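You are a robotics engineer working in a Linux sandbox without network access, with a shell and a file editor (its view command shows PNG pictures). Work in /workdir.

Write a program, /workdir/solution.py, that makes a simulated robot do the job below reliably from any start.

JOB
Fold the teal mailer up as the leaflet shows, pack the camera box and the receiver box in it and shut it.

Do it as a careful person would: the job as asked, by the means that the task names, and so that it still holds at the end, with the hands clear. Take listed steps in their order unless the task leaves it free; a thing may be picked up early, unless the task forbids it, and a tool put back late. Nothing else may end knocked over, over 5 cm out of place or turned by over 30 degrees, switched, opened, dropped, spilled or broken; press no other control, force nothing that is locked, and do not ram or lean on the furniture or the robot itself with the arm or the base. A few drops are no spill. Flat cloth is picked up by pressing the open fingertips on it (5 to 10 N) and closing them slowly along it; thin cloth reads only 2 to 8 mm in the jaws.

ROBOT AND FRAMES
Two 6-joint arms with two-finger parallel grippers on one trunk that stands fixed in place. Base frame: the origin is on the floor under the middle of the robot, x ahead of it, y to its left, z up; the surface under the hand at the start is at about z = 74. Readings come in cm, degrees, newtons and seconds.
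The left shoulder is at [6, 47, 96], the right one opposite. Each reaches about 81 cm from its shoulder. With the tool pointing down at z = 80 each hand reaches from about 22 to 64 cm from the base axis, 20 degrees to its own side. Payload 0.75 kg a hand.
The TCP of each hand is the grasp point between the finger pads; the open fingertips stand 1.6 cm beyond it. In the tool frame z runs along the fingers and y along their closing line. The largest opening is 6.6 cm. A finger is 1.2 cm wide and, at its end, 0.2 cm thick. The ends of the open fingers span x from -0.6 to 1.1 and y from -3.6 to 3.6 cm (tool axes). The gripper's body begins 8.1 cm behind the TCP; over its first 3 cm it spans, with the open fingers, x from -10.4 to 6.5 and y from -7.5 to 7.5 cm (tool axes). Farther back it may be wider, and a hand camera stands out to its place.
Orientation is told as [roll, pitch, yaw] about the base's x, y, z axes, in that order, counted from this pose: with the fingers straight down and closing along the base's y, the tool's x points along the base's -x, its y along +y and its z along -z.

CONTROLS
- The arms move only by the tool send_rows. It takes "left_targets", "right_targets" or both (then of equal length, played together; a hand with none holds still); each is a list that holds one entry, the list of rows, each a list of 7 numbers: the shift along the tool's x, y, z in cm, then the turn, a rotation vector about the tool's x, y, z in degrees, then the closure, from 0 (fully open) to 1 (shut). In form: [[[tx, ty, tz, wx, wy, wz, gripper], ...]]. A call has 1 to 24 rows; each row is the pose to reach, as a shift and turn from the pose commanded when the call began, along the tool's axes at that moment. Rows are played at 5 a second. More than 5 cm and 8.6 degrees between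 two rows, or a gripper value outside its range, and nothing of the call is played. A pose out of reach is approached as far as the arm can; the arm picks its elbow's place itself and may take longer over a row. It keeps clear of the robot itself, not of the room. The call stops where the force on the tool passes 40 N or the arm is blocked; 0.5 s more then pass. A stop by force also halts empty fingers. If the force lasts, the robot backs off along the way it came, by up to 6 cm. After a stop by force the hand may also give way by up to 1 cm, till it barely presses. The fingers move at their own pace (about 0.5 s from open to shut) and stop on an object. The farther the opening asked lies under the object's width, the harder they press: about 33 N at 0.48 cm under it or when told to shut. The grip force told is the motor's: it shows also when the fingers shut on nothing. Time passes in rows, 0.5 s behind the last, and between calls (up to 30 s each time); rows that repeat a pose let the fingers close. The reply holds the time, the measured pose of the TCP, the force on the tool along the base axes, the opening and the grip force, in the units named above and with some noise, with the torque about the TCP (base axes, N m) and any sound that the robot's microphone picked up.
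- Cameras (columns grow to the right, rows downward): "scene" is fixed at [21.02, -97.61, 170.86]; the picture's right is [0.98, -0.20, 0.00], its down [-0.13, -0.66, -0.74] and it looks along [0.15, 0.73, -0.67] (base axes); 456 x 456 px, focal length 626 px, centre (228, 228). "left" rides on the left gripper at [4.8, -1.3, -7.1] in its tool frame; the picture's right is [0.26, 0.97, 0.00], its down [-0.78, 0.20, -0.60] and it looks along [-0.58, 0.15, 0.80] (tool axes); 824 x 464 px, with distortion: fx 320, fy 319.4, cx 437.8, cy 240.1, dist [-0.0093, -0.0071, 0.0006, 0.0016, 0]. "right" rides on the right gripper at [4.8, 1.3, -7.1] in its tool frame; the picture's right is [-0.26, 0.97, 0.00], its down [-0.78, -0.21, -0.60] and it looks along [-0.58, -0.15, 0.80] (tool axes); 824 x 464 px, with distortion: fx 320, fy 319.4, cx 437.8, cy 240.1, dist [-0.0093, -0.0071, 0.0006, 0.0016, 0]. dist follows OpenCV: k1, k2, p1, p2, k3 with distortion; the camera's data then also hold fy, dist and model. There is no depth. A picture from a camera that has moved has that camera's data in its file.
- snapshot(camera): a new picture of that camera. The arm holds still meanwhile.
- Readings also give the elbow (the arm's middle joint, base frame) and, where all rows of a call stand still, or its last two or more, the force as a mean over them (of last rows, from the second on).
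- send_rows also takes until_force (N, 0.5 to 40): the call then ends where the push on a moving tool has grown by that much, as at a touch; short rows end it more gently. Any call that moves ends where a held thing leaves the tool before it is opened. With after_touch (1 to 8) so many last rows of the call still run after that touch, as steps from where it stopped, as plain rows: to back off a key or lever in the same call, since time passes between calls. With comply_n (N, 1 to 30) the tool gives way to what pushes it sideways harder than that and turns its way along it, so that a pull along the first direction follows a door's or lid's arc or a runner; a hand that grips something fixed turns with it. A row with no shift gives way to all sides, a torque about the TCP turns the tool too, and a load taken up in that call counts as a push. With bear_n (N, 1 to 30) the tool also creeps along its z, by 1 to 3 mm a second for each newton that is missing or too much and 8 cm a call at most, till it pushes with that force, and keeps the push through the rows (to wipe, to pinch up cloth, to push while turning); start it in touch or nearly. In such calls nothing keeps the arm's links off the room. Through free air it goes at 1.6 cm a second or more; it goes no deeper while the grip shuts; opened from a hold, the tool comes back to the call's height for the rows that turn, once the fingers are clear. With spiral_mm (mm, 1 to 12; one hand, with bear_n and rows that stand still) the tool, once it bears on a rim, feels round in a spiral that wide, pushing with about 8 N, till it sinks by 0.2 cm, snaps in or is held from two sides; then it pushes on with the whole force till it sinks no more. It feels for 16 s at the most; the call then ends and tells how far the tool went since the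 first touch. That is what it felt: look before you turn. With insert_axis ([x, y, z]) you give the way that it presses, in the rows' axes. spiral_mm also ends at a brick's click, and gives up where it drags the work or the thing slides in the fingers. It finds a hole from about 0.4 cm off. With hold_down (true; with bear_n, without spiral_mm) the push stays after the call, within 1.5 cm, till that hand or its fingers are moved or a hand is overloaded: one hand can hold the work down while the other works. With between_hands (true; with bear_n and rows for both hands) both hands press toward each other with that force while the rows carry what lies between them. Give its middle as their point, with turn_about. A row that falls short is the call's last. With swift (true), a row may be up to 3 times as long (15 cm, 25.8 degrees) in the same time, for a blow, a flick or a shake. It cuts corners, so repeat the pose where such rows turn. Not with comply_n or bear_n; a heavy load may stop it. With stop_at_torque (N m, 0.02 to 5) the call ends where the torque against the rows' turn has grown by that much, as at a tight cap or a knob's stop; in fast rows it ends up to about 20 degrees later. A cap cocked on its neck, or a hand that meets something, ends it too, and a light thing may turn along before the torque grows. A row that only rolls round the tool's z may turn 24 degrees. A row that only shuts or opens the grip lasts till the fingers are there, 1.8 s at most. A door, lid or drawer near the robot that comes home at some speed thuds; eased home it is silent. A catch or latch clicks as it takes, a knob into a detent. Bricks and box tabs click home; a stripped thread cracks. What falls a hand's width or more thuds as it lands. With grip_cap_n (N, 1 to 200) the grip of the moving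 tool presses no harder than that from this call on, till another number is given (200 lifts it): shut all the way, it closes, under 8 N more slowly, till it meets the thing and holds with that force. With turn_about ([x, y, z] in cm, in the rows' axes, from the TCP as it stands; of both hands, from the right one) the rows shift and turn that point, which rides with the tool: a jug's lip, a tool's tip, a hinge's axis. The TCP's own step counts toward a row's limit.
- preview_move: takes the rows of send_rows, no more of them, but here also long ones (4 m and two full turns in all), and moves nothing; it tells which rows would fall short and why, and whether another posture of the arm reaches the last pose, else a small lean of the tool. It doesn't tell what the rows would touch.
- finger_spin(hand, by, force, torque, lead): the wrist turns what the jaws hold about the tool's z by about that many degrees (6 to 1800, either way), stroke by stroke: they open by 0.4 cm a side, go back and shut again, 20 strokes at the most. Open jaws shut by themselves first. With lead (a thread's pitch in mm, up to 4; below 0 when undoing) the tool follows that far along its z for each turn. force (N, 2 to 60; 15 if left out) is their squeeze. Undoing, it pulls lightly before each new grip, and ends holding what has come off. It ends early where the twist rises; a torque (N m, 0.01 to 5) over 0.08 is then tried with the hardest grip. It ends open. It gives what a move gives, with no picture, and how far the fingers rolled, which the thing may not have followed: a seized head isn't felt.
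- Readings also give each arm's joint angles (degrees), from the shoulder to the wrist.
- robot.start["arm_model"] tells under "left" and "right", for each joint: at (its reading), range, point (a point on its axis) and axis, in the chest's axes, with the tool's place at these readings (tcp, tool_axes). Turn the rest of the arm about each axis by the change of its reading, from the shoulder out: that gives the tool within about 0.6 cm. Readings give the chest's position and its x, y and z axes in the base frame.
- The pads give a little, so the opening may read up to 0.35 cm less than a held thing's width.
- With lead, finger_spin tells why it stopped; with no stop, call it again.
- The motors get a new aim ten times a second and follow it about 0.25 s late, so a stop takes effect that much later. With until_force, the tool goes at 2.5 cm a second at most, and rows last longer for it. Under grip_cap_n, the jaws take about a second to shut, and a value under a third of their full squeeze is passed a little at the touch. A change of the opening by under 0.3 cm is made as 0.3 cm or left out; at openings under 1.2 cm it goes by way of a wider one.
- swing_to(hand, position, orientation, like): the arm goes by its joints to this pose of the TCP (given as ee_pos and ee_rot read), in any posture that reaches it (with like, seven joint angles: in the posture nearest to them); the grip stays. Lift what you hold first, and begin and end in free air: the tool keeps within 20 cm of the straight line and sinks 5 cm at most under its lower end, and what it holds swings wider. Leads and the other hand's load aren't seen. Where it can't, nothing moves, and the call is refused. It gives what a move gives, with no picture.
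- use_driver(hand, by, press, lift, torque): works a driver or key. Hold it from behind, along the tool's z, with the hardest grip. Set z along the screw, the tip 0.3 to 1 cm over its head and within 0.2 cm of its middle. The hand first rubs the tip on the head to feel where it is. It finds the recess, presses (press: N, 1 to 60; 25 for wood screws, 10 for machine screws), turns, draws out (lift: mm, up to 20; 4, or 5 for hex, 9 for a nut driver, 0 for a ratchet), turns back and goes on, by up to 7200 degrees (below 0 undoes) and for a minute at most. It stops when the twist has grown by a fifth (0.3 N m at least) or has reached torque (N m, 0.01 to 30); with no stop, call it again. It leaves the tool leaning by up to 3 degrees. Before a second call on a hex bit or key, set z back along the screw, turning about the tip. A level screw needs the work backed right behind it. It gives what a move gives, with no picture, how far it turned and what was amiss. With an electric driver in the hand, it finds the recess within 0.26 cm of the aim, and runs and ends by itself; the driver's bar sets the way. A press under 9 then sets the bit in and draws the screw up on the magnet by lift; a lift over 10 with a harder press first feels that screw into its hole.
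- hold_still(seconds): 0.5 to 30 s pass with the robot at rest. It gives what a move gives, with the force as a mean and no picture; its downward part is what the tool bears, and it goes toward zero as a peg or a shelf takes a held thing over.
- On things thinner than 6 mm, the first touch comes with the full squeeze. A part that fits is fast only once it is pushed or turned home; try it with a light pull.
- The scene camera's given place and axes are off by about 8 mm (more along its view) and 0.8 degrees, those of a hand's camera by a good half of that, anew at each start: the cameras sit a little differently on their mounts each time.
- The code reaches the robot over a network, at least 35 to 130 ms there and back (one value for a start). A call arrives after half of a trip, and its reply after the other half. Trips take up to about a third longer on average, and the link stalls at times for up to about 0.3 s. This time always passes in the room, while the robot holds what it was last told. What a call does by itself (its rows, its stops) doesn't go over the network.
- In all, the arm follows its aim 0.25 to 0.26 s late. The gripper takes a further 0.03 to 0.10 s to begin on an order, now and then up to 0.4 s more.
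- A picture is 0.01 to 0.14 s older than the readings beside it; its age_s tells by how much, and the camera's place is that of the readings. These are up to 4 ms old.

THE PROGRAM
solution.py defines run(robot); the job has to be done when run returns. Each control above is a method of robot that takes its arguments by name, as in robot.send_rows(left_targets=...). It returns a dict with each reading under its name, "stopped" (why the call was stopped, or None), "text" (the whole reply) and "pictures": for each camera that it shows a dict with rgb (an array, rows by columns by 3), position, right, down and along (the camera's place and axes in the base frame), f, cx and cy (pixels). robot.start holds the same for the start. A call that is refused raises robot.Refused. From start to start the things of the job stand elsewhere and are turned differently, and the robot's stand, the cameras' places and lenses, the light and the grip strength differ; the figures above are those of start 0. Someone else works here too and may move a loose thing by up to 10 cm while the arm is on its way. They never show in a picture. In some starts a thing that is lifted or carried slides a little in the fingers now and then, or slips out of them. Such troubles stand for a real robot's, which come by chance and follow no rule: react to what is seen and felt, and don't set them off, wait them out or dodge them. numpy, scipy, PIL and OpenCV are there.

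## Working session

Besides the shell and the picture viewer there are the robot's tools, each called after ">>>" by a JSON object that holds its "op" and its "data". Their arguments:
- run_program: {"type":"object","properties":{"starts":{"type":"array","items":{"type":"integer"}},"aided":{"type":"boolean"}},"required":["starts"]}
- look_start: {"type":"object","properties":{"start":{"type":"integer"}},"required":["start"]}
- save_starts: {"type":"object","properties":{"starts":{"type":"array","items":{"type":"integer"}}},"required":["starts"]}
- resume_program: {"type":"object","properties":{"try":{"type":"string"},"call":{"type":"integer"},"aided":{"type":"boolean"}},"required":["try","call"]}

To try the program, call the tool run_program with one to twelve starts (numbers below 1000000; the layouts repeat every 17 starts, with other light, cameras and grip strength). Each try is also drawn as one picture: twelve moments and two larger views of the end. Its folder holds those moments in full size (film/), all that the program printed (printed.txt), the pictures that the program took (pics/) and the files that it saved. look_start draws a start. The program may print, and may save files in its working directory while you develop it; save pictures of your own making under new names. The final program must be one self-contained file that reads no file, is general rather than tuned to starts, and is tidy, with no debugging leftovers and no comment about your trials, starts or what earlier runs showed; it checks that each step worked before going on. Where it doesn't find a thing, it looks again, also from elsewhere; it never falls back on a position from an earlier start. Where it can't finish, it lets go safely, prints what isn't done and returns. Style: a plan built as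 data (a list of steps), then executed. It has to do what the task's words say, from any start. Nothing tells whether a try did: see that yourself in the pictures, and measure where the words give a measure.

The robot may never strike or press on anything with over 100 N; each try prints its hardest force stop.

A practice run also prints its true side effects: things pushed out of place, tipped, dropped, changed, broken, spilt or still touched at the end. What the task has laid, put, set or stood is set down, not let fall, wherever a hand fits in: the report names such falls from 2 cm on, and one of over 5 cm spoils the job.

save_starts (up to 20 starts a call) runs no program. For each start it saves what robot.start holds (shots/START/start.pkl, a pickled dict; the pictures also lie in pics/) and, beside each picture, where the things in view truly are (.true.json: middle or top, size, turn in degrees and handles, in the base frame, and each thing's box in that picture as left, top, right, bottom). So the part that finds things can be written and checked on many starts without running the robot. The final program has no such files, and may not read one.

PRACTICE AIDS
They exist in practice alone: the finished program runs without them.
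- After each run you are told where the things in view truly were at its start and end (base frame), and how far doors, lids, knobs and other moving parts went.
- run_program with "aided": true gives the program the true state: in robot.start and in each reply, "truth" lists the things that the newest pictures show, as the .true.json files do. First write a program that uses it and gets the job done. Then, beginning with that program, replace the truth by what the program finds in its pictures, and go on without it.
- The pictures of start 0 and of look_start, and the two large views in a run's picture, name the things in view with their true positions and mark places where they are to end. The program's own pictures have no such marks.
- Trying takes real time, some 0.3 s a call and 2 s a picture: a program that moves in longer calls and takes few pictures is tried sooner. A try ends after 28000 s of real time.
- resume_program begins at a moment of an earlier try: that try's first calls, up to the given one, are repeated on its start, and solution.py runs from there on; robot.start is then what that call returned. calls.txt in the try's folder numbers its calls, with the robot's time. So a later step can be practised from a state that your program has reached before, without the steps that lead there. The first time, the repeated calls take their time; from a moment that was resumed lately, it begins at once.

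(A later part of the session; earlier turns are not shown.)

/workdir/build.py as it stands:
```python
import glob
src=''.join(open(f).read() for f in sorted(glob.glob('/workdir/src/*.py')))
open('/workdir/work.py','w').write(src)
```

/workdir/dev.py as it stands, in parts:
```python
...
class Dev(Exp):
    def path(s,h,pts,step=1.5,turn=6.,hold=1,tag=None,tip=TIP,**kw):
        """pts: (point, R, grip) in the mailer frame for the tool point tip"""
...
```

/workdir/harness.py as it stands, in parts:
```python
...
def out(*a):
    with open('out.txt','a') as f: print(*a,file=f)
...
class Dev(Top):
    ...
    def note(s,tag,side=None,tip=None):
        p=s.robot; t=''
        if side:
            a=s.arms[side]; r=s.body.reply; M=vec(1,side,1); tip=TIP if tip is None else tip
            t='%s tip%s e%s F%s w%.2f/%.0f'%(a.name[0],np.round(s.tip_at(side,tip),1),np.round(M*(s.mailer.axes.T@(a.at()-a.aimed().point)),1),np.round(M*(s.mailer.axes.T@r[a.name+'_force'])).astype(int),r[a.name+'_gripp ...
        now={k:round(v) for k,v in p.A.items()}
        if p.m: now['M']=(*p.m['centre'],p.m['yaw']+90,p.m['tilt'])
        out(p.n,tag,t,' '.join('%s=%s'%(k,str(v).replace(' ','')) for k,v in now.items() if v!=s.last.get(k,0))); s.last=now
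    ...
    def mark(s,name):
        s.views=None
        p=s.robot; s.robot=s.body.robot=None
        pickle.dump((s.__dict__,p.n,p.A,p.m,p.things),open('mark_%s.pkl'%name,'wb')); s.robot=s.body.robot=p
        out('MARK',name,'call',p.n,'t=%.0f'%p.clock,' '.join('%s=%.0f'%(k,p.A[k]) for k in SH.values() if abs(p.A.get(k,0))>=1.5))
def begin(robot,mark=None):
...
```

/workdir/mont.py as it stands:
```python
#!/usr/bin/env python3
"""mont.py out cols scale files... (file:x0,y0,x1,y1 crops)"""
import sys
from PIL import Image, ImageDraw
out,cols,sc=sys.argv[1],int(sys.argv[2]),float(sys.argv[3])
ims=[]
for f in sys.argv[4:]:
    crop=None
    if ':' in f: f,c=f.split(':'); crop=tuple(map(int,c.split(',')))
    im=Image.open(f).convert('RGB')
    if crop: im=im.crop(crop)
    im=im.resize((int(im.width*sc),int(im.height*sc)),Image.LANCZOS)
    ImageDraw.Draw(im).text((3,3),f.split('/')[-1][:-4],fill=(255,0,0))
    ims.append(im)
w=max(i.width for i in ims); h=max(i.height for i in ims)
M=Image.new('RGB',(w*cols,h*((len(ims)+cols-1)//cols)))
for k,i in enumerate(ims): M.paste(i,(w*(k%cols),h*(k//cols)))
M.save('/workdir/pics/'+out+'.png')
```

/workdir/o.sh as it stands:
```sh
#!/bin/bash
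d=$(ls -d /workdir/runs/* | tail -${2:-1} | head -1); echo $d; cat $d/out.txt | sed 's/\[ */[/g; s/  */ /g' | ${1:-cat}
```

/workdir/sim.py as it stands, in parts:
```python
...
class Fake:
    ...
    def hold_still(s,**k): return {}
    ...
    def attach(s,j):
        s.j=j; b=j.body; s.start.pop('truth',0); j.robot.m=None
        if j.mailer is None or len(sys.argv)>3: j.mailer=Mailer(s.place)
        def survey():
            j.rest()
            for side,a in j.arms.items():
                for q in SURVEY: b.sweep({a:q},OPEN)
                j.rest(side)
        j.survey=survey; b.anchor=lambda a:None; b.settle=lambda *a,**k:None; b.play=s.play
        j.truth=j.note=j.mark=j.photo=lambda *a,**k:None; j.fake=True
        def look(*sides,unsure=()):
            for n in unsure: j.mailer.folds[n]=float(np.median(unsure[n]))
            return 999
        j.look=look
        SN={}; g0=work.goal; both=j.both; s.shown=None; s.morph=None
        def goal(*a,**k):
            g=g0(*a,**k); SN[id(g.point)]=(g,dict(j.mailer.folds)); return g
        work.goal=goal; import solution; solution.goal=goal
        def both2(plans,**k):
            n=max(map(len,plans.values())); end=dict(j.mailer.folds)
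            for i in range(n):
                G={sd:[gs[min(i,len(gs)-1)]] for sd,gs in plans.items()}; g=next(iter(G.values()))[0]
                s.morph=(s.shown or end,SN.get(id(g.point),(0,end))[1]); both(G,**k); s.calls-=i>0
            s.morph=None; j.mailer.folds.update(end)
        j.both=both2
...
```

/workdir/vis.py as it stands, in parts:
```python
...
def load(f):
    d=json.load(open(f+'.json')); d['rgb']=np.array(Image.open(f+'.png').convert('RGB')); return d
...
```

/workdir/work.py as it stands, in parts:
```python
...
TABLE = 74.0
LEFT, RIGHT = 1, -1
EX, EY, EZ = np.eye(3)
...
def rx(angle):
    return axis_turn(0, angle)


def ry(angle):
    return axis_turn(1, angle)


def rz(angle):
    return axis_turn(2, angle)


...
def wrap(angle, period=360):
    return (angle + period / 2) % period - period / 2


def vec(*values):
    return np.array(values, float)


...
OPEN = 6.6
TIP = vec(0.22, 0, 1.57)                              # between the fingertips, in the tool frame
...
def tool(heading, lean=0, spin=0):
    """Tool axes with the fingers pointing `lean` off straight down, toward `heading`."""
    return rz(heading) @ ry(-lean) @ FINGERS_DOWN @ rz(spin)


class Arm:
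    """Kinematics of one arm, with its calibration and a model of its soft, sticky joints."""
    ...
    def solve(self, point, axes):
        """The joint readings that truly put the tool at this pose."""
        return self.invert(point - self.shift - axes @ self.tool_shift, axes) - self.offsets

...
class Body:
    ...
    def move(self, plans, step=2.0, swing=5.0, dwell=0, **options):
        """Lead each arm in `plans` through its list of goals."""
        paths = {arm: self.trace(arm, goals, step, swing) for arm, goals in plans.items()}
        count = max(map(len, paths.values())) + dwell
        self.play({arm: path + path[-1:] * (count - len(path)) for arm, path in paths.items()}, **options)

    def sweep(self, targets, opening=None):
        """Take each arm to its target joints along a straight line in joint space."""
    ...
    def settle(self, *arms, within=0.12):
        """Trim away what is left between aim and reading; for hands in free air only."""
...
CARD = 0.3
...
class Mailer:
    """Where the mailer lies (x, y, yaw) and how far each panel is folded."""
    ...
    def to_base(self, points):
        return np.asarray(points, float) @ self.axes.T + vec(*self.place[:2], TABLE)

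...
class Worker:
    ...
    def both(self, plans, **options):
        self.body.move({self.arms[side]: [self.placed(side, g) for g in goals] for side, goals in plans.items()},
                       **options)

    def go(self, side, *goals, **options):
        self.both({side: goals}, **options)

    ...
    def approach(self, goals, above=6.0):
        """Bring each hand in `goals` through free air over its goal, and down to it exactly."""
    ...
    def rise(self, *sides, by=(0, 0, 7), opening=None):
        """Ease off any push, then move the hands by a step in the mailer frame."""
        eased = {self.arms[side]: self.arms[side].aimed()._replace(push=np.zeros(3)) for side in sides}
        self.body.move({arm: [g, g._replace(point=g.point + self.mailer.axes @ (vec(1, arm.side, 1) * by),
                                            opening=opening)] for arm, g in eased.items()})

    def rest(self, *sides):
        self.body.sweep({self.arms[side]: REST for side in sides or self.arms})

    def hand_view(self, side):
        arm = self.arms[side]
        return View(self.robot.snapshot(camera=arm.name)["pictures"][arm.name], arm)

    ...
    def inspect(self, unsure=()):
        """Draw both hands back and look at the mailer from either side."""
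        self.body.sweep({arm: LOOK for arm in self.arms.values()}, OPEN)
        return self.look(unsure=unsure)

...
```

View /workdir/pics/boxes.png

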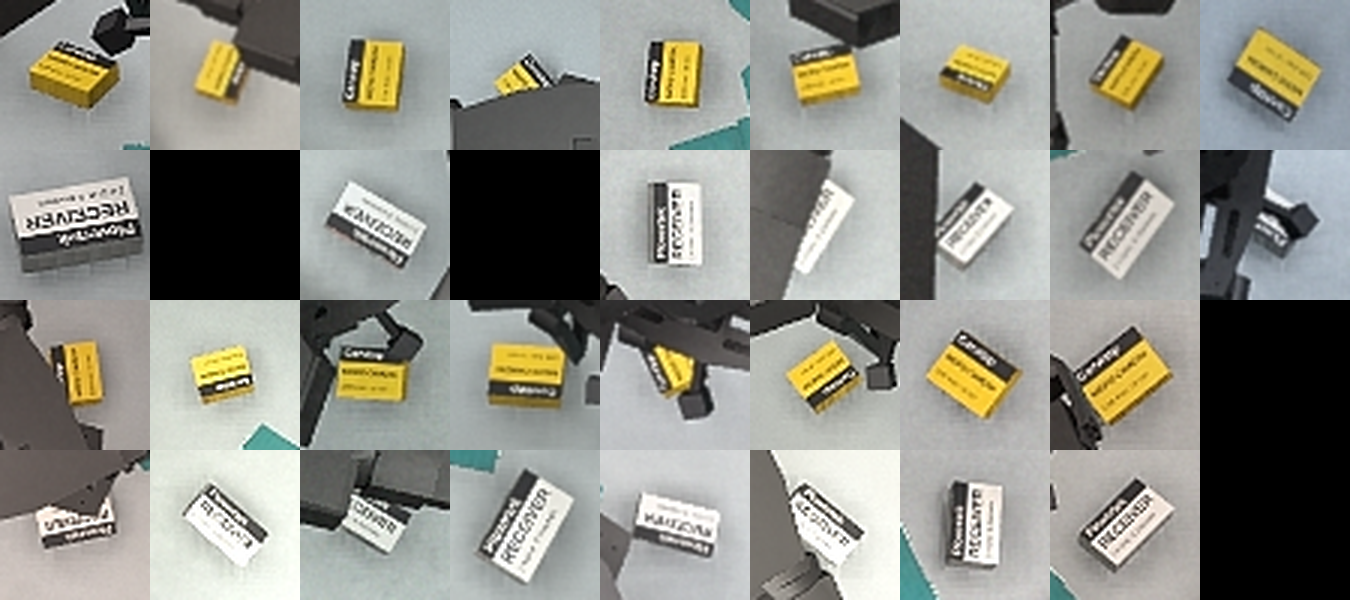

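View /workdir/pics/a.png

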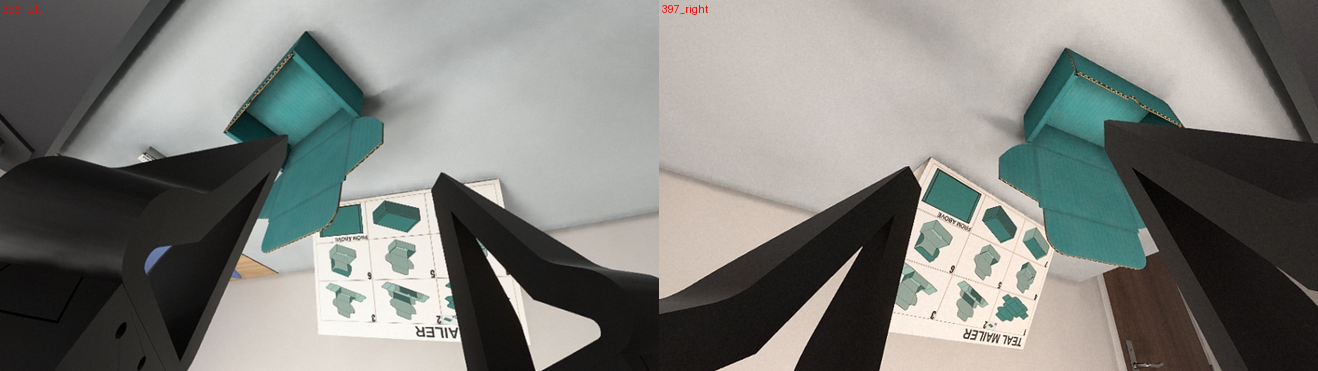

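```bash
cd /workdir && cat > src/f_pack.py <<'E'


# ------------------------------------------------------------------------------------ packing

# A box to pack: the hand on its side, its length, width and height, and how far to that side it goes.
Box = namedtuple("Box", "side size berth")
BOXES = {"camera box": Box(LEFT, (5.8, 4.6, 2.0), 2.8), "receiver box": Box(RIGHT, (7.2, 4.2, 1.9), 3.0)}
SEEK = [vec(25, -12, 112, 0, 72, 0), vec(35, 5, 98, 0, 78, 70), vec(20, 10, 95, 0, 80, -60)]


def box_grip(place, height, opening, push=0):
    """A grip across a box at (x, y, yaw), with the bulk of the hand away from the robot."""
    return goal((*place[:2], TABLE + height), tool(180 + wrap(place[2], 180), 12, 180), opening, push=-push * EZ)


class Packer(Folder):

    def pick(self, name):
        side, size, _ = BOXES[name]
        arm = self.arms[side]
        place = self.find_box(name)
        over = box_grip(place, 9, OPEN)
        self.body.sweep({arm: arm.solve(over.point - over.axes @ TIP, over.axes)}, OPEN)
        self.robot.hold_still(seconds=0.5)
        self.hand_view(side)
        self.body.move({arm: [box_grip(place, 3, OPEN)]}, dwell=1)
        self.body.settle(arm)
        self.body.move({arm: [box_grip(place, 0.45, OPEN), box_grip(place, 0.45, size[1] - 0.6)]}, step=1, dwell=4)
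        self.note("grip", side)
        self.body.move({arm: [box_grip(place, 11, None)]})
        self.note("up", side)

    def pack(self, name):
        side, size, berth = BOXES[name]
        arm, axes = self.arms[side], tool(0, 12, 180)
        self.pick(name)
        self.approach({side: goal((-2, 26, 10), axes)}, above=1)
        self.note("gate", side)
        self.go(side, goal((-1, berth, 10), axes), goal((0.2, berth, 8), axes), dwell=1)
        self.body.settle(arm)
        self.go(side, goal((0.2, berth, 2), axes), goal((0.2, berth, 0.75), axes, push=-2 * EZ), step=0.7, dwell=1)
        self.note("down", side)
        self.go(side, goal((0.2, berth, 0.75), axes, size[1] + 0.8), dwell=3)
        self.go(side, goal((0, berth, 4), axes), goal((-1.5, berth, 10), axes), goal((-4, 22, 12), axes))
        self.note("out", side)
E
python3 build.py; cat > solution.py <<'E'
import sys; sys.path.insert(0,'/workdir')
from harness import *
@guarded
def run(robot):
    j=begin(robot,'084_start6:wall-1')
    j.mailer.folds.update({'front':89,'back':89,'lid':0})
    for s in (1,-1): j.mailer.folds.update({(n,s):90 for n in ('outer','top','inner','front ear','back ear')})
    def fb(name):
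        t=j.robot.things[name]; return vec(t['centre'][0]-.55,t['centre'][1]-.1,t['yaw'])
    j.find_box=fb
    for name in BOXES:
        side=BOXES[name].side
        for q in SEEK:
            j.body.sweep({j.arms[side]:q},OPEN); j.robot.hold_still(seconds=.5); j.hand_view(side)
        j.pack(name); j.rest(side)
        out({k:(v['centre'],v['yaw']) for k,v in j.robot.things.items() if k in BOXES})
    j.inspect(); j.mark('packed')
E
python3 sim.py
```

```text
Traceback (most recent call last):
  File "/workdir/sim.py", line 102, in <module>
    F=Fake([float(x) for x in sys.argv[1:4]] or [33.6,1.6,-14]); solution.run(F); [print(k,str(v).replace("'",'')) for k,v in F.W.items()]; print('calls',F.calls,'rows',F.rows)
                                                                 ~~~~~~~~~~~~^^^
  File "/workdir/harness.py", line 84, in run
    try: f(robot)
         ~^^^^^^^
  File "/workdir/solution.py", line 14, in run
    j.body.sweep({j.arms[side]:q},OPEN); j.robot.hold_still(seconds=.5); j.hand_view(side)
                                                                         ~~~~~~~~~~~^^^^^^
  File "/workdir/work.py", line 694, in hand_view
    return View(self.robot.snapshot(camera=arm.name)["pictures"][arm.name], arm)
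                ~~~~~~~~~~~~~~~~~~~~~~~~~~~~~~~~~~~~^^^^^^^^^^^^
KeyError: 'pictures'
```

```bash
cd /workdir && sed -i 's/j.truth=j.note=j.mark=j.photo=lambda/j.hand_view=j.scene_view=j.truth=j.note=j.mark=j.photo=lambda/' sim.py && python3 sim.py
```

```text
pack:1006 run:15 {l cam-Lid: 1.2, r cam-Lid: 1.2}
pack:1008 run:15 {l cam-Lid: 1.2, r cam-Lid: 1.2}
calls 29 rows 326
```

>>> {"op": "resume_program", "data": {"try": "084_start6", "call": 343, "aided": true}}

```text
start 6: the program ran to its end; ended at 824 s after 60 calls; force stops 0; side effects: none; picture: runs/085_start6/film.png
truly, at the start (base frame, cm): teal mailer middle [33.6, 1.6, 74.1], turned -104.0 degrees; camera box middle [30.4, 32.8, 75.0], turned 107.0 degrees; teal mailer inside top [34.0, 1.5, 74.3], turned -104.0 degrees; receiver box middle [32.2, -37.0, 74.9], turned 0.0 degrees; teal mailer right wall top middle [29.7, -13.9, 74.1], turned to 0.0 degrees (shut 90.0, open 0.0); teal mailer right outer wall middle [30.5, -10.5, 74.1], turned to -0.0 degrees (shut 90.0, open 0.0); teal mailer right inner wall middle [28.8, -17.2, 74.1], turned to 0.0 degrees (shut 90.0, open 0.0); teal mailer right back ear middle [39.2, -11.7, 74.1], turned to 0.0 degrees (shut 90.0, open 0.0); teal mailer right front ear middle [22.4, -7.4, 74.1], turned to -0.0 degrees (shut 90.0, open 0.0); teal mailer left outer wall middle [36.7, 13.7, 74.1], turned to -0.0 degrees (shut 90.0, open 0.0); teal mailer left front ear middle [28.0, 14.9, 74.1], turned to -0.0 degrees (shut 90.0, open 0.0); teal mailer left wall top middle [37.5, 17.1, 74.1], turned to 0.0 degrees (shut 90.0, open 0.0); teal mailer right lid wing middle [48.0, -12.9, 74.1], turned to 0.0 degrees (shut 90.0, open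 0.0); teal mailer back wall middle [42.1, -0.6, 74.1], turned to -0.0 degrees (shut 90.0, open 0.0); teal mailer left inner wall middle [38.4, 20.4, 74.1], turned to 0.0 degrees (shut 90.0, open 0.0); teal mailer front wall middle [25.1, 3.8, 74.1], turned to 0.0 degrees (shut 90.0, open 0.0)
truly, at the end (base frame, cm): teal mailer middle [36.5, 1.2, 74.1], turned -80.0 degrees; camera box middle [36.1, 4.5, 75.3], turned 10.0 degrees; teal mailer inside top [36.9, 1.3, 74.3], turned -80.0 degrees; receiver box middle [37.6, -1.9, 75.2], turned -170.0 degrees; teal mailer left lid wing middle [40.5, 12.5, 86.0], turned to 0.0 degrees (shut 90.0, open 0.0); teal mailer tuck flap middle [42.4, 2.2, 94.2], turned to -0.0 degrees (shut 90.0, open 0.0); teal mailer right lid wing middle [44.0, -8.2, 86.0], turned to 0.1 degrees (shut 90.0, open 0.0); teal mailer left wall top middle [35.0, 10.1, 80.4], turned to 93.4 degrees (shut 90.0, open 0.0); teal mailer right wall top middle [38.0, -7.7, 80.4], turned to 93.8 degrees (shut 90.0, open 0.0); teal mailer lid middle [42.3, 2.2, 85.9], turned to -0.5 degrees (shut 90.0, open 0.0); teal mailer left outer wall middle [34.9, 10.4, 77.3], turned to 89.6 degrees (shut 90.0, open 0.0); teal mailer left inner wall middle [35.1, 9.7, 77.3], turned to 85.9 degrees (shut 90.0, open 0.0); teal mailer right outer wall middle [38.1, -8.0, 77.3], turned to 89.6 degrees (shut 90.0, open 0.0); teal mailer right inner wall middle [38.0, -7.3, 77.3], turned to 85.6 degrees (shut 90.0, open 0.0); teal mailer right back ear middle [41.2, -7.2, 77.2], turned to 89.5 degrees (shut 90.0, open 0.0); teal mailer front wall middle [30.9, 0.2, 77.3], turned to 89.3 degrees (shut 90.0, open 0.0)
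truly, parts that move: teal mailer right wall top turns from 90 (shut) to 0 (open) degrees: 0 at the start, -0.3 to 98.3 on the way, 93.8 at the end; teal mailer right outer wall turns from 90 (shut) to 0 (open) degrees: -0 at the start, -0 to 90.4 on the way, 89.6 at the end; teal mailer right inner wall turns from 90 (shut) to 0 (open) degrees: 0 at the start, 0 to 106.7 on the way, 85.6 at the end; teal mailer right back ear turns from 90 (shut) to 0 (open) degrees: 0 at the start, 0 to 90 on the way, 89.5 at the end; teal mailer right front ear turns from 90 (shut) to 0 (open) degrees: -0 at the start, -0 to 90.1 on the way, 89.5 at the end; teal mailer left outer wall turns from 90 (shut) to 0 (open) degrees: -0 at the start, -0 to 89.6 on the way, 89.6 at the end; teal mailer left front ear turns from 90 (shut) to 0 (open) degrees: -0 at the start, -0 to 89.5 on the way, 89.5 at the end; teal mailer left wall top turns from 90 (shut) to 0 (open) degrees: 0 at the start, 0 to 93.8 on the way, 93.4 at the end
```

```bash
cd /workdir && ./o.sh; ls $(ls -d runs/* | tail -1)/pics | tail -30
```

```text
/workdir/runs/085_start6
359 grip l tip[-0.3 32.2 0.5] e[0. -0.1 0. ] F[1 -1 6] w4.51/22 
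360 up l tip[-0.2 32.6 10.8] e[0.1 0.3 -0.2] F[0 -1 -5] w4.51/22 
364 gate l tip[-2. 26. 9.9] e[-0. 0. -0.1] F[0 -1 -6] w4.51/22 
368 down l tip[0.1 3.2 0.8] e[-0.1 0.4 0.1] F[-2 4 9] w4.51/22 
370 out l tip[-4.2 22.2 11.9] e[-0.2 0.2 -0.1] F[1 -6 -2] w5.39/0 M=(36.5,1.2,74.1,10.0,0)
{'camera box': ([36.1, 4.5, 75.3], 10.0), 'receiver box': ([32.2, -37.0, 74.9], 0.0)}
386 grip r tip[-11.1 36.7 0.4] e[0. 0. -0.] F[0 1 5] w4.06/17 
387 up r tip[-11.3 36.7 10.8] e[-0.2 0. -0.2] F[2 1 -5] w4.06/17 
392 gate r tip[-2. 26. 10.] e[0. -0. 0.] F[-4 3 -1] w4.06/17 
395 down r tip[-0. 3.2 0.7] e[-0.2 0.2 -0. ] F[-2 2 10] w4.06/17 
397 out r tip[-3.9 21.9 11.9] e[0.1 -0.1 -0.1] F[6 -4 -3] w5.08/0 Lt=93
{'camera box': ([36.1, 4.5, 75.3], 10.0), 'receiver box': ([37.6, -1.9, 75.2], -170.0)}
403 look [36. 1.1 9.6] d [-0.5 -0.1 -0.4] n 362 F=90/89 B=89/89 LFe=91/90 LBe=90/90 Lo=94/90 Lt=90/93 Li=90/86 RFe=90/90 RBe=89/90 Ro=89/90 Rt=90/94 Ri=90/86 0.2s
EXC AttributeError("Can't get local object 'run.<locals>.fb'") [('run', 17), ('mark', 70)]
398_right.json
398_right.png
401_left.json
401_left.png
404_left.json
404_left.png
407_left.json
407_left.png
410_left.json
410_left.png
430_right.json
430_right.png
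433_right.json
433_right.png
436_right.json
436_right.png
439_right.json
439_right.png
459_left.json
459_left.png
460_right.json
460_right.png
```

```bash
cd /workdir && sed -i "s/j.inspect(); j.mark('packed')/del j.find_box; j.inspect(); j.mark('packed')/; /for q in SEEK/d; /j.body.sweep({j.arms\[side\]:q},OPEN)/d" solution.py && cat solution.py | tail -6; python3 mont.py a 4 0.45 runs/085_start6/pics/{398,401,404,407,410}_left.png runs/085_start6/pics/{430,433,436,439}_right.png runs/085_start6/pics/459_left.png runs/085_start6/pics/460_right.png
```

```text
    j.find_box=fb
    for name in BOXES:
        side=BOXES[name].side
        j.pack(name); j.rest(side)
        out({k:(v['centre'],v['yaw']) for k,v in j.robot.things.items() if k in BOXES})
    del j.find_box; j.inspect(); j.mark('packed')Traceback (most recent call last):
  File "/workdir/mont.py", line 10, in <module>
    im=Image.open(f).convert('RGB')
       ~~~~~~~~~~^^^
    fp = builtins.open(filename, "rb")
FileNotFoundError: [Errno 2] No such file or directory: 'runs/085_start6/pics/398_left.png'
```

>>> {"op": "resume_program", "data": {"try": "084_start6", "call": 343, "aided": true}}

```text
start 6: the program ran to its end; ended at 803 s after 45 calls; force stops 0; side effects: none; picture: runs/086_start6/film.png
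truly, at the start (base frame, cm): teal mailer middle [33.6, 1.6, 74.1], turned -104.0 degrees; camera box middle [30.4, 32.8, 75.0], turned 107.0 degrees; teal mailer inside top [34.0, 1.5, 74.3], turned -104.0 degrees; receiver box middle [32.2, -37.0, 74.9], turned 0.0 degrees; teal mailer right wall top middle [29.7, -13.9, 74.1], turned to 0.0 degrees (shut 90.0, open 0.0); teal mailer right outer wall middle [30.5, -10.5, 74.1], turned to -0.0 degrees (shut 90.0, open 0.0); teal mailer right inner wall middle [28.8, -17.2, 74.1], turned to 0.0 degrees (shut 90.0, open 0.0); teal mailer right back ear middle [39.2, -11.7, 74.1], turned to 0.0 degrees (shut 90.0, open 0.0); teal mailer right front ear middle [22.4, -7.4, 74.1], turned to -0.0 degrees (shut 90.0, open 0.0); teal mailer left outer wall middle [36.7, 13.7, 74.1], turned to -0.0 degrees (shut 90.0, open 0.0); teal mailer left front ear middle [28.0, 14.9, 74.1], turned to -0.0 degrees (shut 90.0, open 0.0); teal mailer left wall top middle [37.5, 17.1, 74.1], turned to 0.0 degrees (shut 90.0, open 0.0); teal mailer right lid wing middle [48.0, -12.9, 74.1], turned to 0.0 degrees (shut 90.0, open 0.0); teal mailer back wall middle [42.1, -0.6, 74.1], turned to -0.0 degrees (shut 90.0, open 0.0); teal mailer left inner wall middle [38.4, 20.4, 74.1], turned to 0.0 degrees (shut 90.0, open 0.0); teal mailer front wall middle [25.1, 3.8, 74.1], turned to 0.0 degrees (shut 90.0, open 0.0)
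truly, at the end (base frame, cm): teal mailer middle [36.5, 1.2, 74.1], turned -80.0 degrees; camera box middle [36.0, 4.5, 75.3], turned 10.0 degrees; teal mailer inside top [36.9, 1.3, 74.3], turned -80.0 degrees; receiver box middle [37.7, -1.9, 75.2], turned -170.0 degrees; teal mailer left lid wing middle [40.5, 12.5, 86.0], turned to 0.0 degrees (shut 90.0, open 0.0); teal mailer tuck flap middle [42.4, 2.2, 94.2], turned to -0.0 degrees (shut 90.0, open 0.0); teal mailer right lid wing middle [44.0, -8.2, 86.0], turned to 0.1 degrees (shut 90.0, open 0.0); teal mailer left wall top middle [35.0, 10.1, 80.4], turned to 93.4 degrees (shut 90.0, open 0.0); teal mailer right wall top middle [38.0, -7.7, 80.4], turned to 93.8 degrees (shut 90.0, open 0.0); teal mailer lid middle [42.3, 2.2, 85.9], turned to -0.5 degrees (shut 90.0, open 0.0); teal mailer left outer wall middle [35.0, 10.4, 77.3], turned to 89.6 degrees (shut 90.0, open 0.0); teal mailer left inner wall middle [35.1, 9.7, 77.3], turned to 85.9 degrees (shut 90.0, open 0.0); teal mailer right outer wall middle [38.1, -8.0, 77.3], turned to 89.6 degrees (shut 90.0, open 0.0); teal mailer right inner wall middle [37.9, -7.3, 77.3], turned to 85.6 degrees (shut 90.0, open 0.0); teal mailer right back ear middle [41.1, -7.2, 77.2], turned to 89.5 degrees (shut 90.0, open 0.0); teal mailer front wall middle [30.9, 0.3, 77.3], turned to 89.3 degrees (shut 90.0, open 0.0)
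truly, parts that move: teal mailer right wall top turns from 90 (shut) to 0 (open) degrees: 0 at the start, 0 to 93.8 on the way, 93.8 at the end; teal mailer right outer wall turns from 90 (shut) to 0 (open) degrees: -0 at the start, -0 to 89.6 on the way, 89.6 at the end; teal mailer right inner wall turns from 90 (shut) to 0 (open) degrees: 0 at the start, 0 to 85.6 on the way, 85.6 at the end; teal mailer right back ear turns from 90 (shut) to 0 (open) degrees: 0 at the start, 0 to 89.5 on the way, 89.5 at the end; teal mailer right front ear turns from 90 (shut) to 0 (open) degrees: -0 at the start, -0 to 89.5 on the way, 89.5 at the end; teal mailer left outer wall turns from 90 (shut) to 0 (open) degrees: -0 at the start, -0 to 89.6 on the way, 89.6 at the end; teal mailer left front ear turns from 90 (shut) to 0 (open) degrees: -0 at the start, -0 to -0 on the way, -0 at the end; teal mailer left wall top turns from 90 (shut) to 0 (open) degrees: 0 at the start, 0 to 93.5 on the way, 93.4 at the end
```

```bash
cd /workdir && ./o.sh "tail -3"
```

```text
/workdir/runs/086_start6
{'camera box': ([36.0, 4.5, 75.3], 10.0), 'receiver box': ([37.7, -1.9, 75.2], -170.0)}
388 look [36. 1.1 9.4] d [-0.5 -0.1 -0.6] n 366 F=89/89 B=89/89 LFe=91/90 LBe=90/90 Lo=94/90 Lt=90/93 Li=90/86 RFe=90/90 RBe=89/90 Ro=89/90 Rt=90/94 Ri=90/86 0.2s
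MARK packed call 388 t=0 Lo=90 Lt=93 Li=86 Ro=90 Rt=94 Ri=86 LFe=90 RFe=90 LBe=90 RBe=90 F=89 B=89
```

View /workdir/pics/a.png

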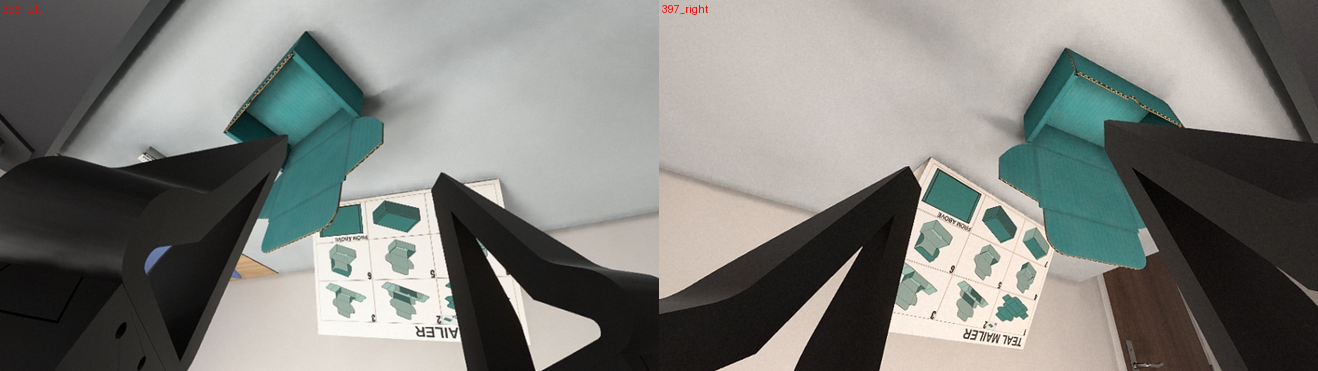

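```bash
cd /workdir && cat > src/g_shut.py <<'E'


# ----------------------------------------------------------------------------------- shutting

LID_HINGE = vec(5.65, 0, 6.45)


class Closer(Packer):

    def on_lid(self, lid, along, across=0.0):
        """A point on the lid when it is so far shut, and the lid's axes."""
        self.mailer.folds["lid"] = lid
        axes = ry(-90 - lid)
        return LID_HINGE + axes @ vec(along, across, 0), axes

    def enter_wings(self):
        """Pinch both wings, fold them in, and lead them by the lid into the tray."""
        def pinching(side, lid, angle, opening=0.0, back=0.0, thrust=0.0):
            self.mailer.folds["wing", side] = angle
            point, axes = self.on_lid(lid, 7.2, 8.17)
            wing = axes @ rx(angle)
            hand = wing @ rz(12 + 10 * side) @ tool(180, 90, -90)
            return goal(point + 3.3 * wing[:, 1] - back * hand[:, 2], hand, opening, push=-thrust * axes[:, 0])

        def pinch(*states, **options):
            plans = {LEFT: [], RIGHT: []}
            for state in states:
                for side, goals in plans.items():
                    goals.append(pinching(side, *state))
            self.both(plans, **options)
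            self.note("wing %s" % (state,), LEFT), self.note("", RIGHT)

        self.approach({side: pinching(side, 0, 0, 3, 4) for side in self.arms}, above=2)
        pinch((0, 0, 3), (0, 0, 0.8), (0, 0), step=1, dwell=2)
        for stop in (50, 95):
            pinch(*[(0, a, 0, 0, 2) for a in range(stop - 40, stop + 1, 5)], dwell=1)
        for stop in (20, 35, 50):
            pinch(*[(a, 93, 0, 0, 3) for a in range(stop - 15, stop + 1, 5)], dwell=1)
        self.robot.hold_still(seconds=10)
        pinch((50, 90, 1.2), dwell=2)
        pinch((48, 90, 1.2, 4), dwell=1)
        self.rise(LEFT, RIGHT, by=(-2, 8, 0))
        self.note("off")
E
python3 build.py; cat > solution.py <<'E'
import sys; sys.path.insert(0,'/workdir')
from harness import *
@guarded
def run(robot):
    j=begin(robot,'086_start6:packed')
    j.enter_wings(); j.inspect(); j.mark('wings')
E
python3 sim.py
```

```text
pinch:1040 enter_wings:1046 run:6 {hands rail/rail: 0.7, r rail-T: 1.0}
pinch:1040 enter_wings:1048 run:6 {hands rail/rail: 0.8, l plate: 0.4}
pinch:1040 enter_wings:1050 run:6 {l plate: 0.4, hands rail/rail: 1.4}
pinch:1040 enter_wings:1051 run:6 {l plate: -1.1, hands rail/rail: 1.3}
rise:686 enter_wings:1052 run:6 {l plate: -2.0, hands rail/rail: 1.4}
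inspect:711 run:6 {l plate: -0.9}
calls 12 rows 115
```

```bash
cd /workdir && sed -i 's/self.on_lid(lid, 7.2, 8.17)/self.on_lid(lid, 6.8 + 1.1 * side, 8.17)/; s/rz(12 + 10 \* side)/rz(8 - 5 * side)/; s/point + 3.3 \* wing/point + 3.0 * wing/' src/g_shut.py && python3 build.py && python3 sim.py
```

```text
pinch:1040 enter_wings:1044 run:6 {r finger-Rw: 0.1}
pinch:1040 enter_wings:1046 run:6 {r finger-Rw: 0.2, r mount-T: 1.1, hands rail/rail: 2.0, l rail-T: 0.9}
pinch:1040 enter_wings:1048 run:6 {r mount-T: 1.1, r finger-Rw: 0.2, hands rail/rail: 2.1}
pinch:1040 enter_wings:1050 run:6 {r finger-Rw: 0.5, hands rail/rail: 2.3}
pinch:1040 enter_wings:1051 run:6 {hands rail/rail: 2.0}
rise:686 enter_wings:1052 run:6 {hands rail/rail: 2.0, r plate: 1.3}
calls 12 rows 117
```

>>> {"op": "resume_program", "data": {"try": "086_start6", "call": 388, "aided": true}}

```text
start 6: the program ran to its end; ended at 842 s after 19 calls; force stops 0; side effects: none; picture: runs/087_start6/film.png
truly, at the start (base frame, cm): teal mailer middle [33.6, 1.6, 74.1], turned -104.0 degrees; camera box middle [30.4, 32.8, 75.0], turned 107.0 degrees; teal mailer inside top [34.0, 1.5, 74.3], turned -104.0 degrees; receiver box middle [32.2, -37.0, 74.9], turned 0.0 degrees; teal mailer right wall top middle [29.7, -13.9, 74.1], turned to 0.0 degrees (shut 90.0, open 0.0); teal mailer right outer wall middle [30.5, -10.5, 74.1], turned to -0.0 degrees (shut 90.0, open 0.0); teal mailer right inner wall middle [28.8, -17.2, 74.1], turned to 0.0 degrees (shut 90.0, open 0.0); teal mailer right back ear middle [39.2, -11.7, 74.1], turned to 0.0 degrees (shut 90.0, open 0.0); teal mailer right front ear middle [22.4, -7.4, 74.1], turned to -0.0 degrees (shut 90.0, open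 0.0); teal mailer left outer wall middle [36.7, 13.7, 74.1], turned to -0.0 degrees (shut 90.0, open 0.0); teal mailer left front ear middle [28.0, 14.9, 74.1], turned to -0.0 degrees (shut 90.0, open 0.0); teal mailer left wall top middle [37.5, 17.1, 74.1], turned to 0.0 degrees (shut 90.0, open 0.0); teal mailer right lid wing middle [48.0, -12.9, 74.1], turned to 0.0 degrees (shut 90.0, open 0.0); teal mailer back wall middle [42.1, -0.6, 74.1], turned to -0.0 degrees (shut 90.0, open 0.0); teal mailer left inner wall middle [38.4, 20.4, 74.1], turned to 0.0 degrees (shut 90.0, open 0.0); teal mailer front wall middle [25.1, 3.8, 74.1], turned to 0.0 degrees (shut 90.0, open 0.0)
truly, at the end (base frame, cm): teal mailer middle [36.6, 1.4, 74.1], turned -81.0 degrees; camera box middle [36.1, 4.8, 75.3], turned 10.0 degrees; teal mailer inside top [37.0, 1.5, 74.3], turned -81.0 degrees; receiver box middle [37.7, -1.7, 75.2], turned -170.0 degrees; teal mailer tuck flap middle [35.6, 1.2, 92.5], turned to -0.0 degrees (shut 90.0, open 0.0); teal mailer left lid wing middle [36.1, 9.9, 84.2], turned to 83.3 degrees (shut 90.0, open 0.0); teal mailer right lid wing middle [38.8, -6.8, 84.2], turned to 82.7 degrees (shut 90.0, open 0.0); teal mailer left wall top middle [35.2, 10.3, 80.4], turned to 93.3 degrees (shut 90.0, open 0.0); teal mailer lid middle [39.5, 1.9, 85.3], turned to 27.4 degrees (shut 90.0, open 0.0); teal mailer right wall top middle [38.1, -7.5, 80.4], turned to 93.7 degrees (shut 90.0, open 0.0); teal mailer left outer wall middle [35.2, 10.6, 77.3], turned to 89.6 degrees (shut 90.0, open 0.0); teal mailer left inner wall middle [35.3, 9.9, 77.3], turned to 86.0 degrees (shut 90.0, open 0.0); teal mailer right outer wall middle [38.1, -7.8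, 77.3], turned to 89.6 degrees (shut 90.0, open 0.0); teal mailer right inner wall middle [38.0, -7.1, 77.3], turned to 85.7 degrees (shut 90.0, open 0.0); teal mailer front wall middle [31.0, 0.5, 77.3], turned to 89.4 degrees (shut 90.0, open 0.0); teal mailer back wall middle [42.2, 2.3, 77.3], turned to 91.2 degrees (shut 90.0, open 0.0)
truly, parts that move: teal mailer right wall top turns from 90 (shut) to 0 (open) degrees: 0 at the start, 0 to 93.8 on the way, 93.7 at the end; teal mailer right outer wall turns from 90 (shut) to 0 (open) degrees: -0 at the start, -0 to 89.6 on the way, 89.6 at the end; teal mailer right inner wall turns from 90 (shut) to 0 (open) degrees: 0 at the start, 0 to 85.7 on the way, 85.7 at the end; teal mailer right back ear turns from 90 (shut) to 0 (open) degrees: 0 at the start, 0 to 89.5 on the way, 89.5 at the end; teal mailer right front ear turns from 90 (shut) to 0 (open) degrees: -0 at the start, -0 to 89.5 on the way, 89.5 at the end; teal mailer left outer wall turns from 90 (shut) to 0 (open) degrees: -0 at the start, -0 to 89.6 on the way, 89.6 at the end; teal mailer left front ear turns from 90 (shut) to 0 (open) degrees: -0 at the start, -0 to -0 on the way, -0 at the end; teal mailer left wall top turns from 90 (shut) to 0 (open) degrees: 0 at the start, 0 to 93.5 on the way, 93.3 at the end
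```

```bash
cd /workdir && ./o.sh
```

```text
/workdir/runs/087_start6
394 wing (0, 0) l tip[5.6 11.4 14.1] e[-0.1 0.2 -0.2] F[-2 3 2] w0.17/28 Lid=1 M=(36.5,1.2,74.2,10.0,0)
394 r tip[5.5 11.3 11.9] e[-0.2 0.1 -0.3] F[-4 3 2] w0.17/28 
395 wing (0, 50, 0, 0, 2) l tip[3. 10.3 14.1] e[-0.3 0.2 -0.2] F[-3 5 0] w0.17/28 Rw=50 Lw=48 Lid=0 M=(36.4,1.2,74.2,11.0,0)
395 r tip[3.2 10.1 11.9] e[-0.2 0. -0.3] F[7 -5 -1] w0.17/28 
396 wing (0, 95, 0, 0, 2) l tip[2.3 8. 14.1] e[-0.4 0.1 -0.2] F[-4 6 2] w0.17/28 Rw=94 Lw=93 Lid=1 M=(36.4,1.2,74.2,10.0,0)
396 r tip[2.4 7.9 11.8] e[-0.3 -0. -0.3] F[-6 6 1] w0.17/28 
397 wing (20, 93, 0, 0, 3) l tip[-0.1 7.9 12.6] e[-0.2 -0.1 -0.3] F[1 -8 0] w0.17/28 Rw=92 Lw=92 Lid=19 M=(36.5,1.2,74.1,10.0,0)
397 r tip[0.6 8.1 10.5] e[-0.3 0.1 -0.3] F[4 -7 0] w0.17/28 
398 wing (35, 93, 0, 0, 3) l tip[-1.3 8.1 11.1] e[0. 0. -0.1] F[0 -2 3] w0.17/28 Lid=33 M=(36.6,1.3,74.2,9.0,0)
398 r tip[-0.2 8. 9.2] e[-0.2 0. -0.2] F[1 -2 2] w0.17/28 
399 wing (50, 93, 0, 0, 3) l tip[-2.1 8.1 9.1] e[0.3 0.1 -0.1] F[0 -2 3] w0.17/28 Rw=91 Lid=48 M=(36.8,1.4,74.2,9.0,0)
399 r tip[-0.6 8. 7.6] e[0. -0.1 -0.2] F[0 -3 3] w0.17/28 
401 wing (50, 90, 1.2) l tip[-2.4 8.3 8.9] e[-0.1 0.1 -0.4] F[0 -7 -4] w1.19/0 Rw=83 Lw=83 Lid=28 M=(36.7,1.4,74.1,9.0,0)
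401 r tip[-0.6 8.3 7.6] e[0. 0.1 -0.2] F[2 -4 -6] w1.19/0 
402 wing (48, 90, 1.2, 4) l tip[-5.4 8.5 11.9] e[-0. 0.3 -0.2] F[1 -1 -5] w1.19/0 M=(36.6,1.4,74.1,9.0,0)
402 r tip[-4. 8.4 9.8] e[0.1 0.2 -0.2] F[2 -5 -6] w1.19/0 
403 off 
407 look [36.1 1.3 9.1] d [-0.5 -0.1 0.1] n 328 F=88/89 B=89/91 Lid=42/27 LFe=93/90 LBe=89/90 Lw=90/83 Lo=90/90 Lt=90/93 Li=90/86 RFe=91/90 RBe=84/90 Rw=90/83 Ro=90/90 Rt=90/94 Ri=90/86 0.3s
MARK wings call 407 t=0 Lo=90 Lt=93 Li=86 Ro=90 Rt=94 Ri=86 LFe=90 RFe=90 LBe=90 RBe=90 F=89 B=91 Lid=27 Lw=83 Rw=83
```

```bash
cd /workdir && cat >> src/g_shut.py <<'E'

    def enter_tuck(self, side):
        """Pinch the tuck flap from the side, fold it and lead it in behind the front wall, where the
        other hand takes the lid over and presses it shut."""
        def pinching(lid, angle, opening=0.0, back=0.0, thrust=0.0):
            self.mailer.folds["tuck"] = angle
            point, axes = self.on_lid(lid, 11.05, 6.6 + back)
            tuck = axes @ ry(-angle)
            return goal(point + 2.8 * tuck[:, 0], tuck @ tool(-90, 90, 90), opening, push=-thrust * axes[:, 0])

        def pressing(lid, above=0.0, force=0.0):
            point, axes = self.on_lid(lid, 9.0, 1.0)
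            return goal(point - (CARD / 2 + above) * axes[:, 2], tool(-60, 10, -60), 0, push=force * axes[:, 2])

        lid = self.mailer.folds["lid"]
        self.approach({side: pinching(lid, 0, 5, 4)}, above=0)
        self.go(side, pinching(lid, 0, 5), pinching(lid, 0, 0.8), pinching(lid, 0), step=1, dwell=2)
        self.note("shut", side)
        for first, last in (((lid, 0), (45, 50)), ((45, 50), (54, 108)), ((54, 108), (62, 108)), ((62, 108), (67, 104))):
            self.go(side, *[pinching(*state, thrust=1) for state in np.linspace(first, last, 8)], dwell=1)
            self.note("tuck %s" % (last,), side)
        self.approach({-side: pressing(67, 1.5)})
        self.go(-side, pressing(67), pressing(67, force=3), step=0.5, dwell=1)
        self.note("on", -side)
        self.go(side, pinching(67, 104, 1.2), dwell=2)
        self.note("open", side)
        self.go(side, pinching(67, 104, 1.2, 7))
        self.note("out", side)
        for lid, force in ((75, 4), (83, 5), (90, 6), (90, 12)):
            self.go(-side, pressing(lid, force=force), step=0.4, dwell=1)
            self.note("press", -side)
        self.robot.hold_still(seconds=30)
        self.rise(-side)
        self.note("off")
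E
python3 build.py; cat > solution.py <<'E'
import sys; sys.path.insert(0,'/workdir')
from harness import *
@guarded
def run(robot):
    j=begin(robot,'087_start6:wings')
    j.mailer.folds['lid']=28
    j.enter_tuck(LEFT); j.inspect(); j.robot.hold_still(seconds=30); j.look(); j.mark('shut')
E
python3 sim.py
```

```text
enter_tuck:1073 run:7 {l table: 1.4}
enter_tuck:1078 run:7 {l table: 1.4}
enter_tuck:1080 run:7 {l lim5: -0.6, l table: 1.4}
inspect:711 run:7 {l lim5: 5.2}
calls 18 rows 195
```

```bash
cd /workdir && cat > t19.py <<'E'
from harness import *
st=pickle.load(open('shots/6/start.pkl','rb')); a=Arm(1,st)
for place in ((36,1,10),(40,0,0),(40,0,-12),(40,0,15),(40,-6,0),(44,0,0)):
    m=Mailer(place); print(place)
    for tilt in (0,15,-15):
        o=[]
        for lid,ang,back in ((30,0,4),(45,50,0),(54,108,0),(67,104,0),(67,104,6)):
            ax=ry(-90-lid); t=ax@ry(-ang); R=m.axes@t@rz(tilt)@tool(-90,90,90)
            p=m.to_base(LID_HINGE+ax@vec(11.05,6.6+back,0)+2.8*t[:,0])
            o.append(np.round(a.solve(p-R@TIP,R)[[1,3,4,5]]).astype(int).tolist())
        print('  ',tilt,o)
E
python3 t19.py
```

```text
(36, 1, 10)
   0 [[25, 131, 78, -16], [34, 142, 81, -88], [42, 142, 84, -157], [47, 143, 87, -169], [47, 134, 94, -175]]
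   15 [[37, 124, 95, -19], [36, 119, 79, -78], [32, 131, 64, -148], [35, 137, 65, -162], [34, 131, 72, -166]]
   -15 [[13, 138, 56, -13], [35, 169, 84, -93], [53, 150, 104, -161], [58, 148, 106, -171], [59, 137, 113, -178]]
(40, 0, 0)
   0 [[32, 111, 78, -2], [38, 121, 78, -76], [45, 121, 80, -146], [49, 122, 82, -158], [48, 113, 86, -161]]
   15 [[43, 110, 94, -4], [42, 102, 82, -65], [37, 107, 65, -134], [40, 113, 64, -148], [38, 106, 69, -152]]
   -15 [[22, 112, 60, 2], [37, 144, 79, -86], [55, 131, 96, -152], [59, 129, 98, -162], [58, 119, 102, -166]]
(40, 0, -12)
   0 [[39, 97, 84, 9], [43, 104, 82, -66], [49, 104, 83, -135], [52, 104, 84, -148], [51, 97, 87, -149]]
   15 [[49, 100, 99, 8], [48, 89, 89, -55], [42, 90, 72, -124], [44, 94, 70, -139], [43, 88, 74, -141]]
   -15 [[29, 95, 68, 12], [39, 123, 79, -77], [57, 115, 96, -142], [61, 113, 98, -153], [61, 104, 101, -154]]
(40, 0, 15)
   0 [[26, 137, 74, -16], [36, 148, 77, -87], [43, 147, 80, -156], [47, 149, 83, -167], [47, 142, 91, -172]]
   15 [[38, 130, 92, -17], [37, 124, 76, -76], [33, 135, 60, -146], [37, 142, 61, -160], [34, 137, 68, -164]]
   -15 [[15, 144, 52, -14], [36, 174, 79, -93], [53, 156, 99, -159], [58, 154, 102, -169], [59, 146, 110, -174]]
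(40, -6, 0)
   0 [[35, 118, 73, 0], [41, 127, 72, -73], [48, 127, 74, -142], [51, 128, 76, -154], [49, 122, 82, -158]]
   15 [[46, 117, 89, -1], [45, 107, 77, -61], [41, 112, 60, -129], [43, 118, 59, -144], [40, 113, 64, -148]]
   -15 [[25, 118, 54, 3], [39, 151, 72, -84], [56, 139, 90, -149], [61, 136, 92, -158], [59, 129, 98, -162]]
(44, 0, 0)
   0 [[36, 108, 78, 3], [41, 117, 77, -70], [48, 117, 78, -140], [51, 118, 80, -152], [50, 110, 84, -155]]
   15 [[46, 109, 93, 2], [46, 99, 82, -59], [41, 102, 65, -128], [43, 107, 64, -142], [40, 102, 68, -146]]
   -15 [[26, 108, 60, 7], [39, 139, 76, -82], [56, 128, 93, -147], [61, 126, 95, -157], [59, 117, 100, -160]]
```

```bash
cd /workdir && sed -i 's/enter_tuck(LEFT)/enter_tuck(RIGHT)/' solution.py && python3 sim.py
```

```text
enter_tuck:1073 run:7 {r table: 1.4}
enter_tuck:1078 run:7 {r table: 1.4}
enter_tuck:1080 run:7 {r table: 1.4}
calls 18 rows 187
```

>>> {"op": "resume_program", "data": {"try": "087_start6", "call": 407, "aided": true}}

```text
start 6: the program ran to its end; ended at 952 s after 31 calls; force stops 0; side effects: none; picture: runs/088_start6/film.png
truly, at the start (base frame, cm): teal mailer middle [33.6, 1.6, 74.1], turned -104.0 degrees; camera box middle [30.4, 32.8, 75.0], turned 107.0 degrees; teal mailer inside top [34.0, 1.5, 74.3], turned -104.0 degrees; receiver box middle [32.2, -37.0, 74.9], turned 0.0 degrees; teal mailer right wall top middle [29.7, -13.9, 74.1], turned to 0.0 degrees (shut 90.0, open 0.0); teal mailer right outer wall middle [30.5, -10.5, 74.1], turned to -0.0 degrees (shut 90.0, open 0.0); teal mailer right inner wall middle [28.8, -17.2, 74.1], turned to 0.0 degrees (shut 90.0, open 0.0); teal mailer right back ear middle [39.2, -11.7, 74.1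], turned to 0.0 degrees (shut 90.0, open 0.0); teal mailer right front ear middle [22.4, -7.4, 74.1], turned to -0.0 degrees (shut 90.0, open 0.0); teal mailer left outer wall middle [36.7, 13.7, 74.1], turned to -0.0 degrees (shut 90.0, open 0.0); teal mailer left front ear middle [28.0, 14.9, 74.1], turned to -0.0 degrees (shut 90.0, open 0.0); teal mailer left wall top middle [37.5, 17.1, 74.1], turned to 0.0 degrees (shut 90.0, open 0.0); teal mailer right lid wing middle [48.0, -12.9, 74.1], turned to 0.0 degrees (shut 90.0, open 0.0); teal mailer back wall middle [42.1, -0.6, 74.1], turned to -0.0 degrees (shut 90.0, open 0.0); teal mailer left inner wall middle [38.4, 20.4, 74.1], turned to 0.0 degrees (shut 90.0, open 0.0); teal mailer front wall middle [25.1, 3.8, 74.1], turned to 0.0 degrees (shut 90.0, open 0.0)
truly, at the end (base frame, cm): teal mailer middle [49.1, 0.3, 81.4], turned -74.0 degrees; camera box middle [44.1, 2.4, 75.6], turned -164.0 degrees; teal mailer right lid wing middle [41.4, -11.9, 79.8], turned to 50.2 degrees (shut 90.0, open 0.0); teal mailer left lid wing middle [36.2, 6.8, 79.8], turned to 49.0 degrees (shut 90.0, open 0.0); teal mailer right back ear middle [47.9, -9.4, 83.5], turned to 89.5 degrees (shut 90.0, open 0.0); teal mailer left outer wall middle [43.7, 8.5, 80.5], turned to 89.6 degrees (shut 90.0, open 0.0); teal mailer left wall top middle [41.0, 7.4, 79.5], turned to 93.9 degrees (shut 90.0, open 0.0); teal mailer lid middle [37.7, -2.9, 81.2], turned to 22.2 degrees (shut 90.0, open 0.0); teal mailer back wall middle [44.6, -1.0, 85.8], turned to 90.8 degrees (shut 90.0, open 0.0); teal mailer right wall top middle [45.8, -10.0, 79.5], turned to 94.2 degrees (shut 90.0, open 0.0); teal mailer right outer wall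 middle [48.8, -9.5, 80.5], turned to 89.6 degrees (shut 90.0, open 0.0); teal mailer tuck flap middle [31.6, -4.6, 75.9], turned to -3.1 degrees (shut 90.0, open 0.0)
truly, parts that move: teal mailer right wall top turns from 90 (shut) to 0 (open) degrees: 0 at the start, 0 to 95 on the way, 94.2 at the end; teal mailer right outer wall turns from 90 (shut) to 0 (open) degrees: -0 at the start, -0 to 89.6 on the way, 89.6 at the end; teal mailer right inner wall turns from 90 (shut) to 0 (open) degrees: 0 at the start, 0 to 85.7 on the way, 85.1 at the end; teal mailer right back ear turns from 90 (shut) to 0 (open) degrees: 0 at the start, 0 to 89.5 on the way, 89.5 at the end; teal mailer right front ear turns from 90 (shut) to 0 (open) degrees: -0 at the start, -0 to -0 on the way, -0 at the end; teal mailer left outer wall turns from 90 (shut) to 0 (open) degrees: -0 at the start, -0 to 89.6 on the way, 89.6 at the end; teal mailer left front ear turns from 90 (shut) to 0 (open) degrees: -0 at the start, -0 to -0 on the way, -0 at the end; teal mailer left wall top turns from 90 (shut) to 0 (open) degrees: 0 at the start, 0 to 95 on the way, 93.9 at the end
```

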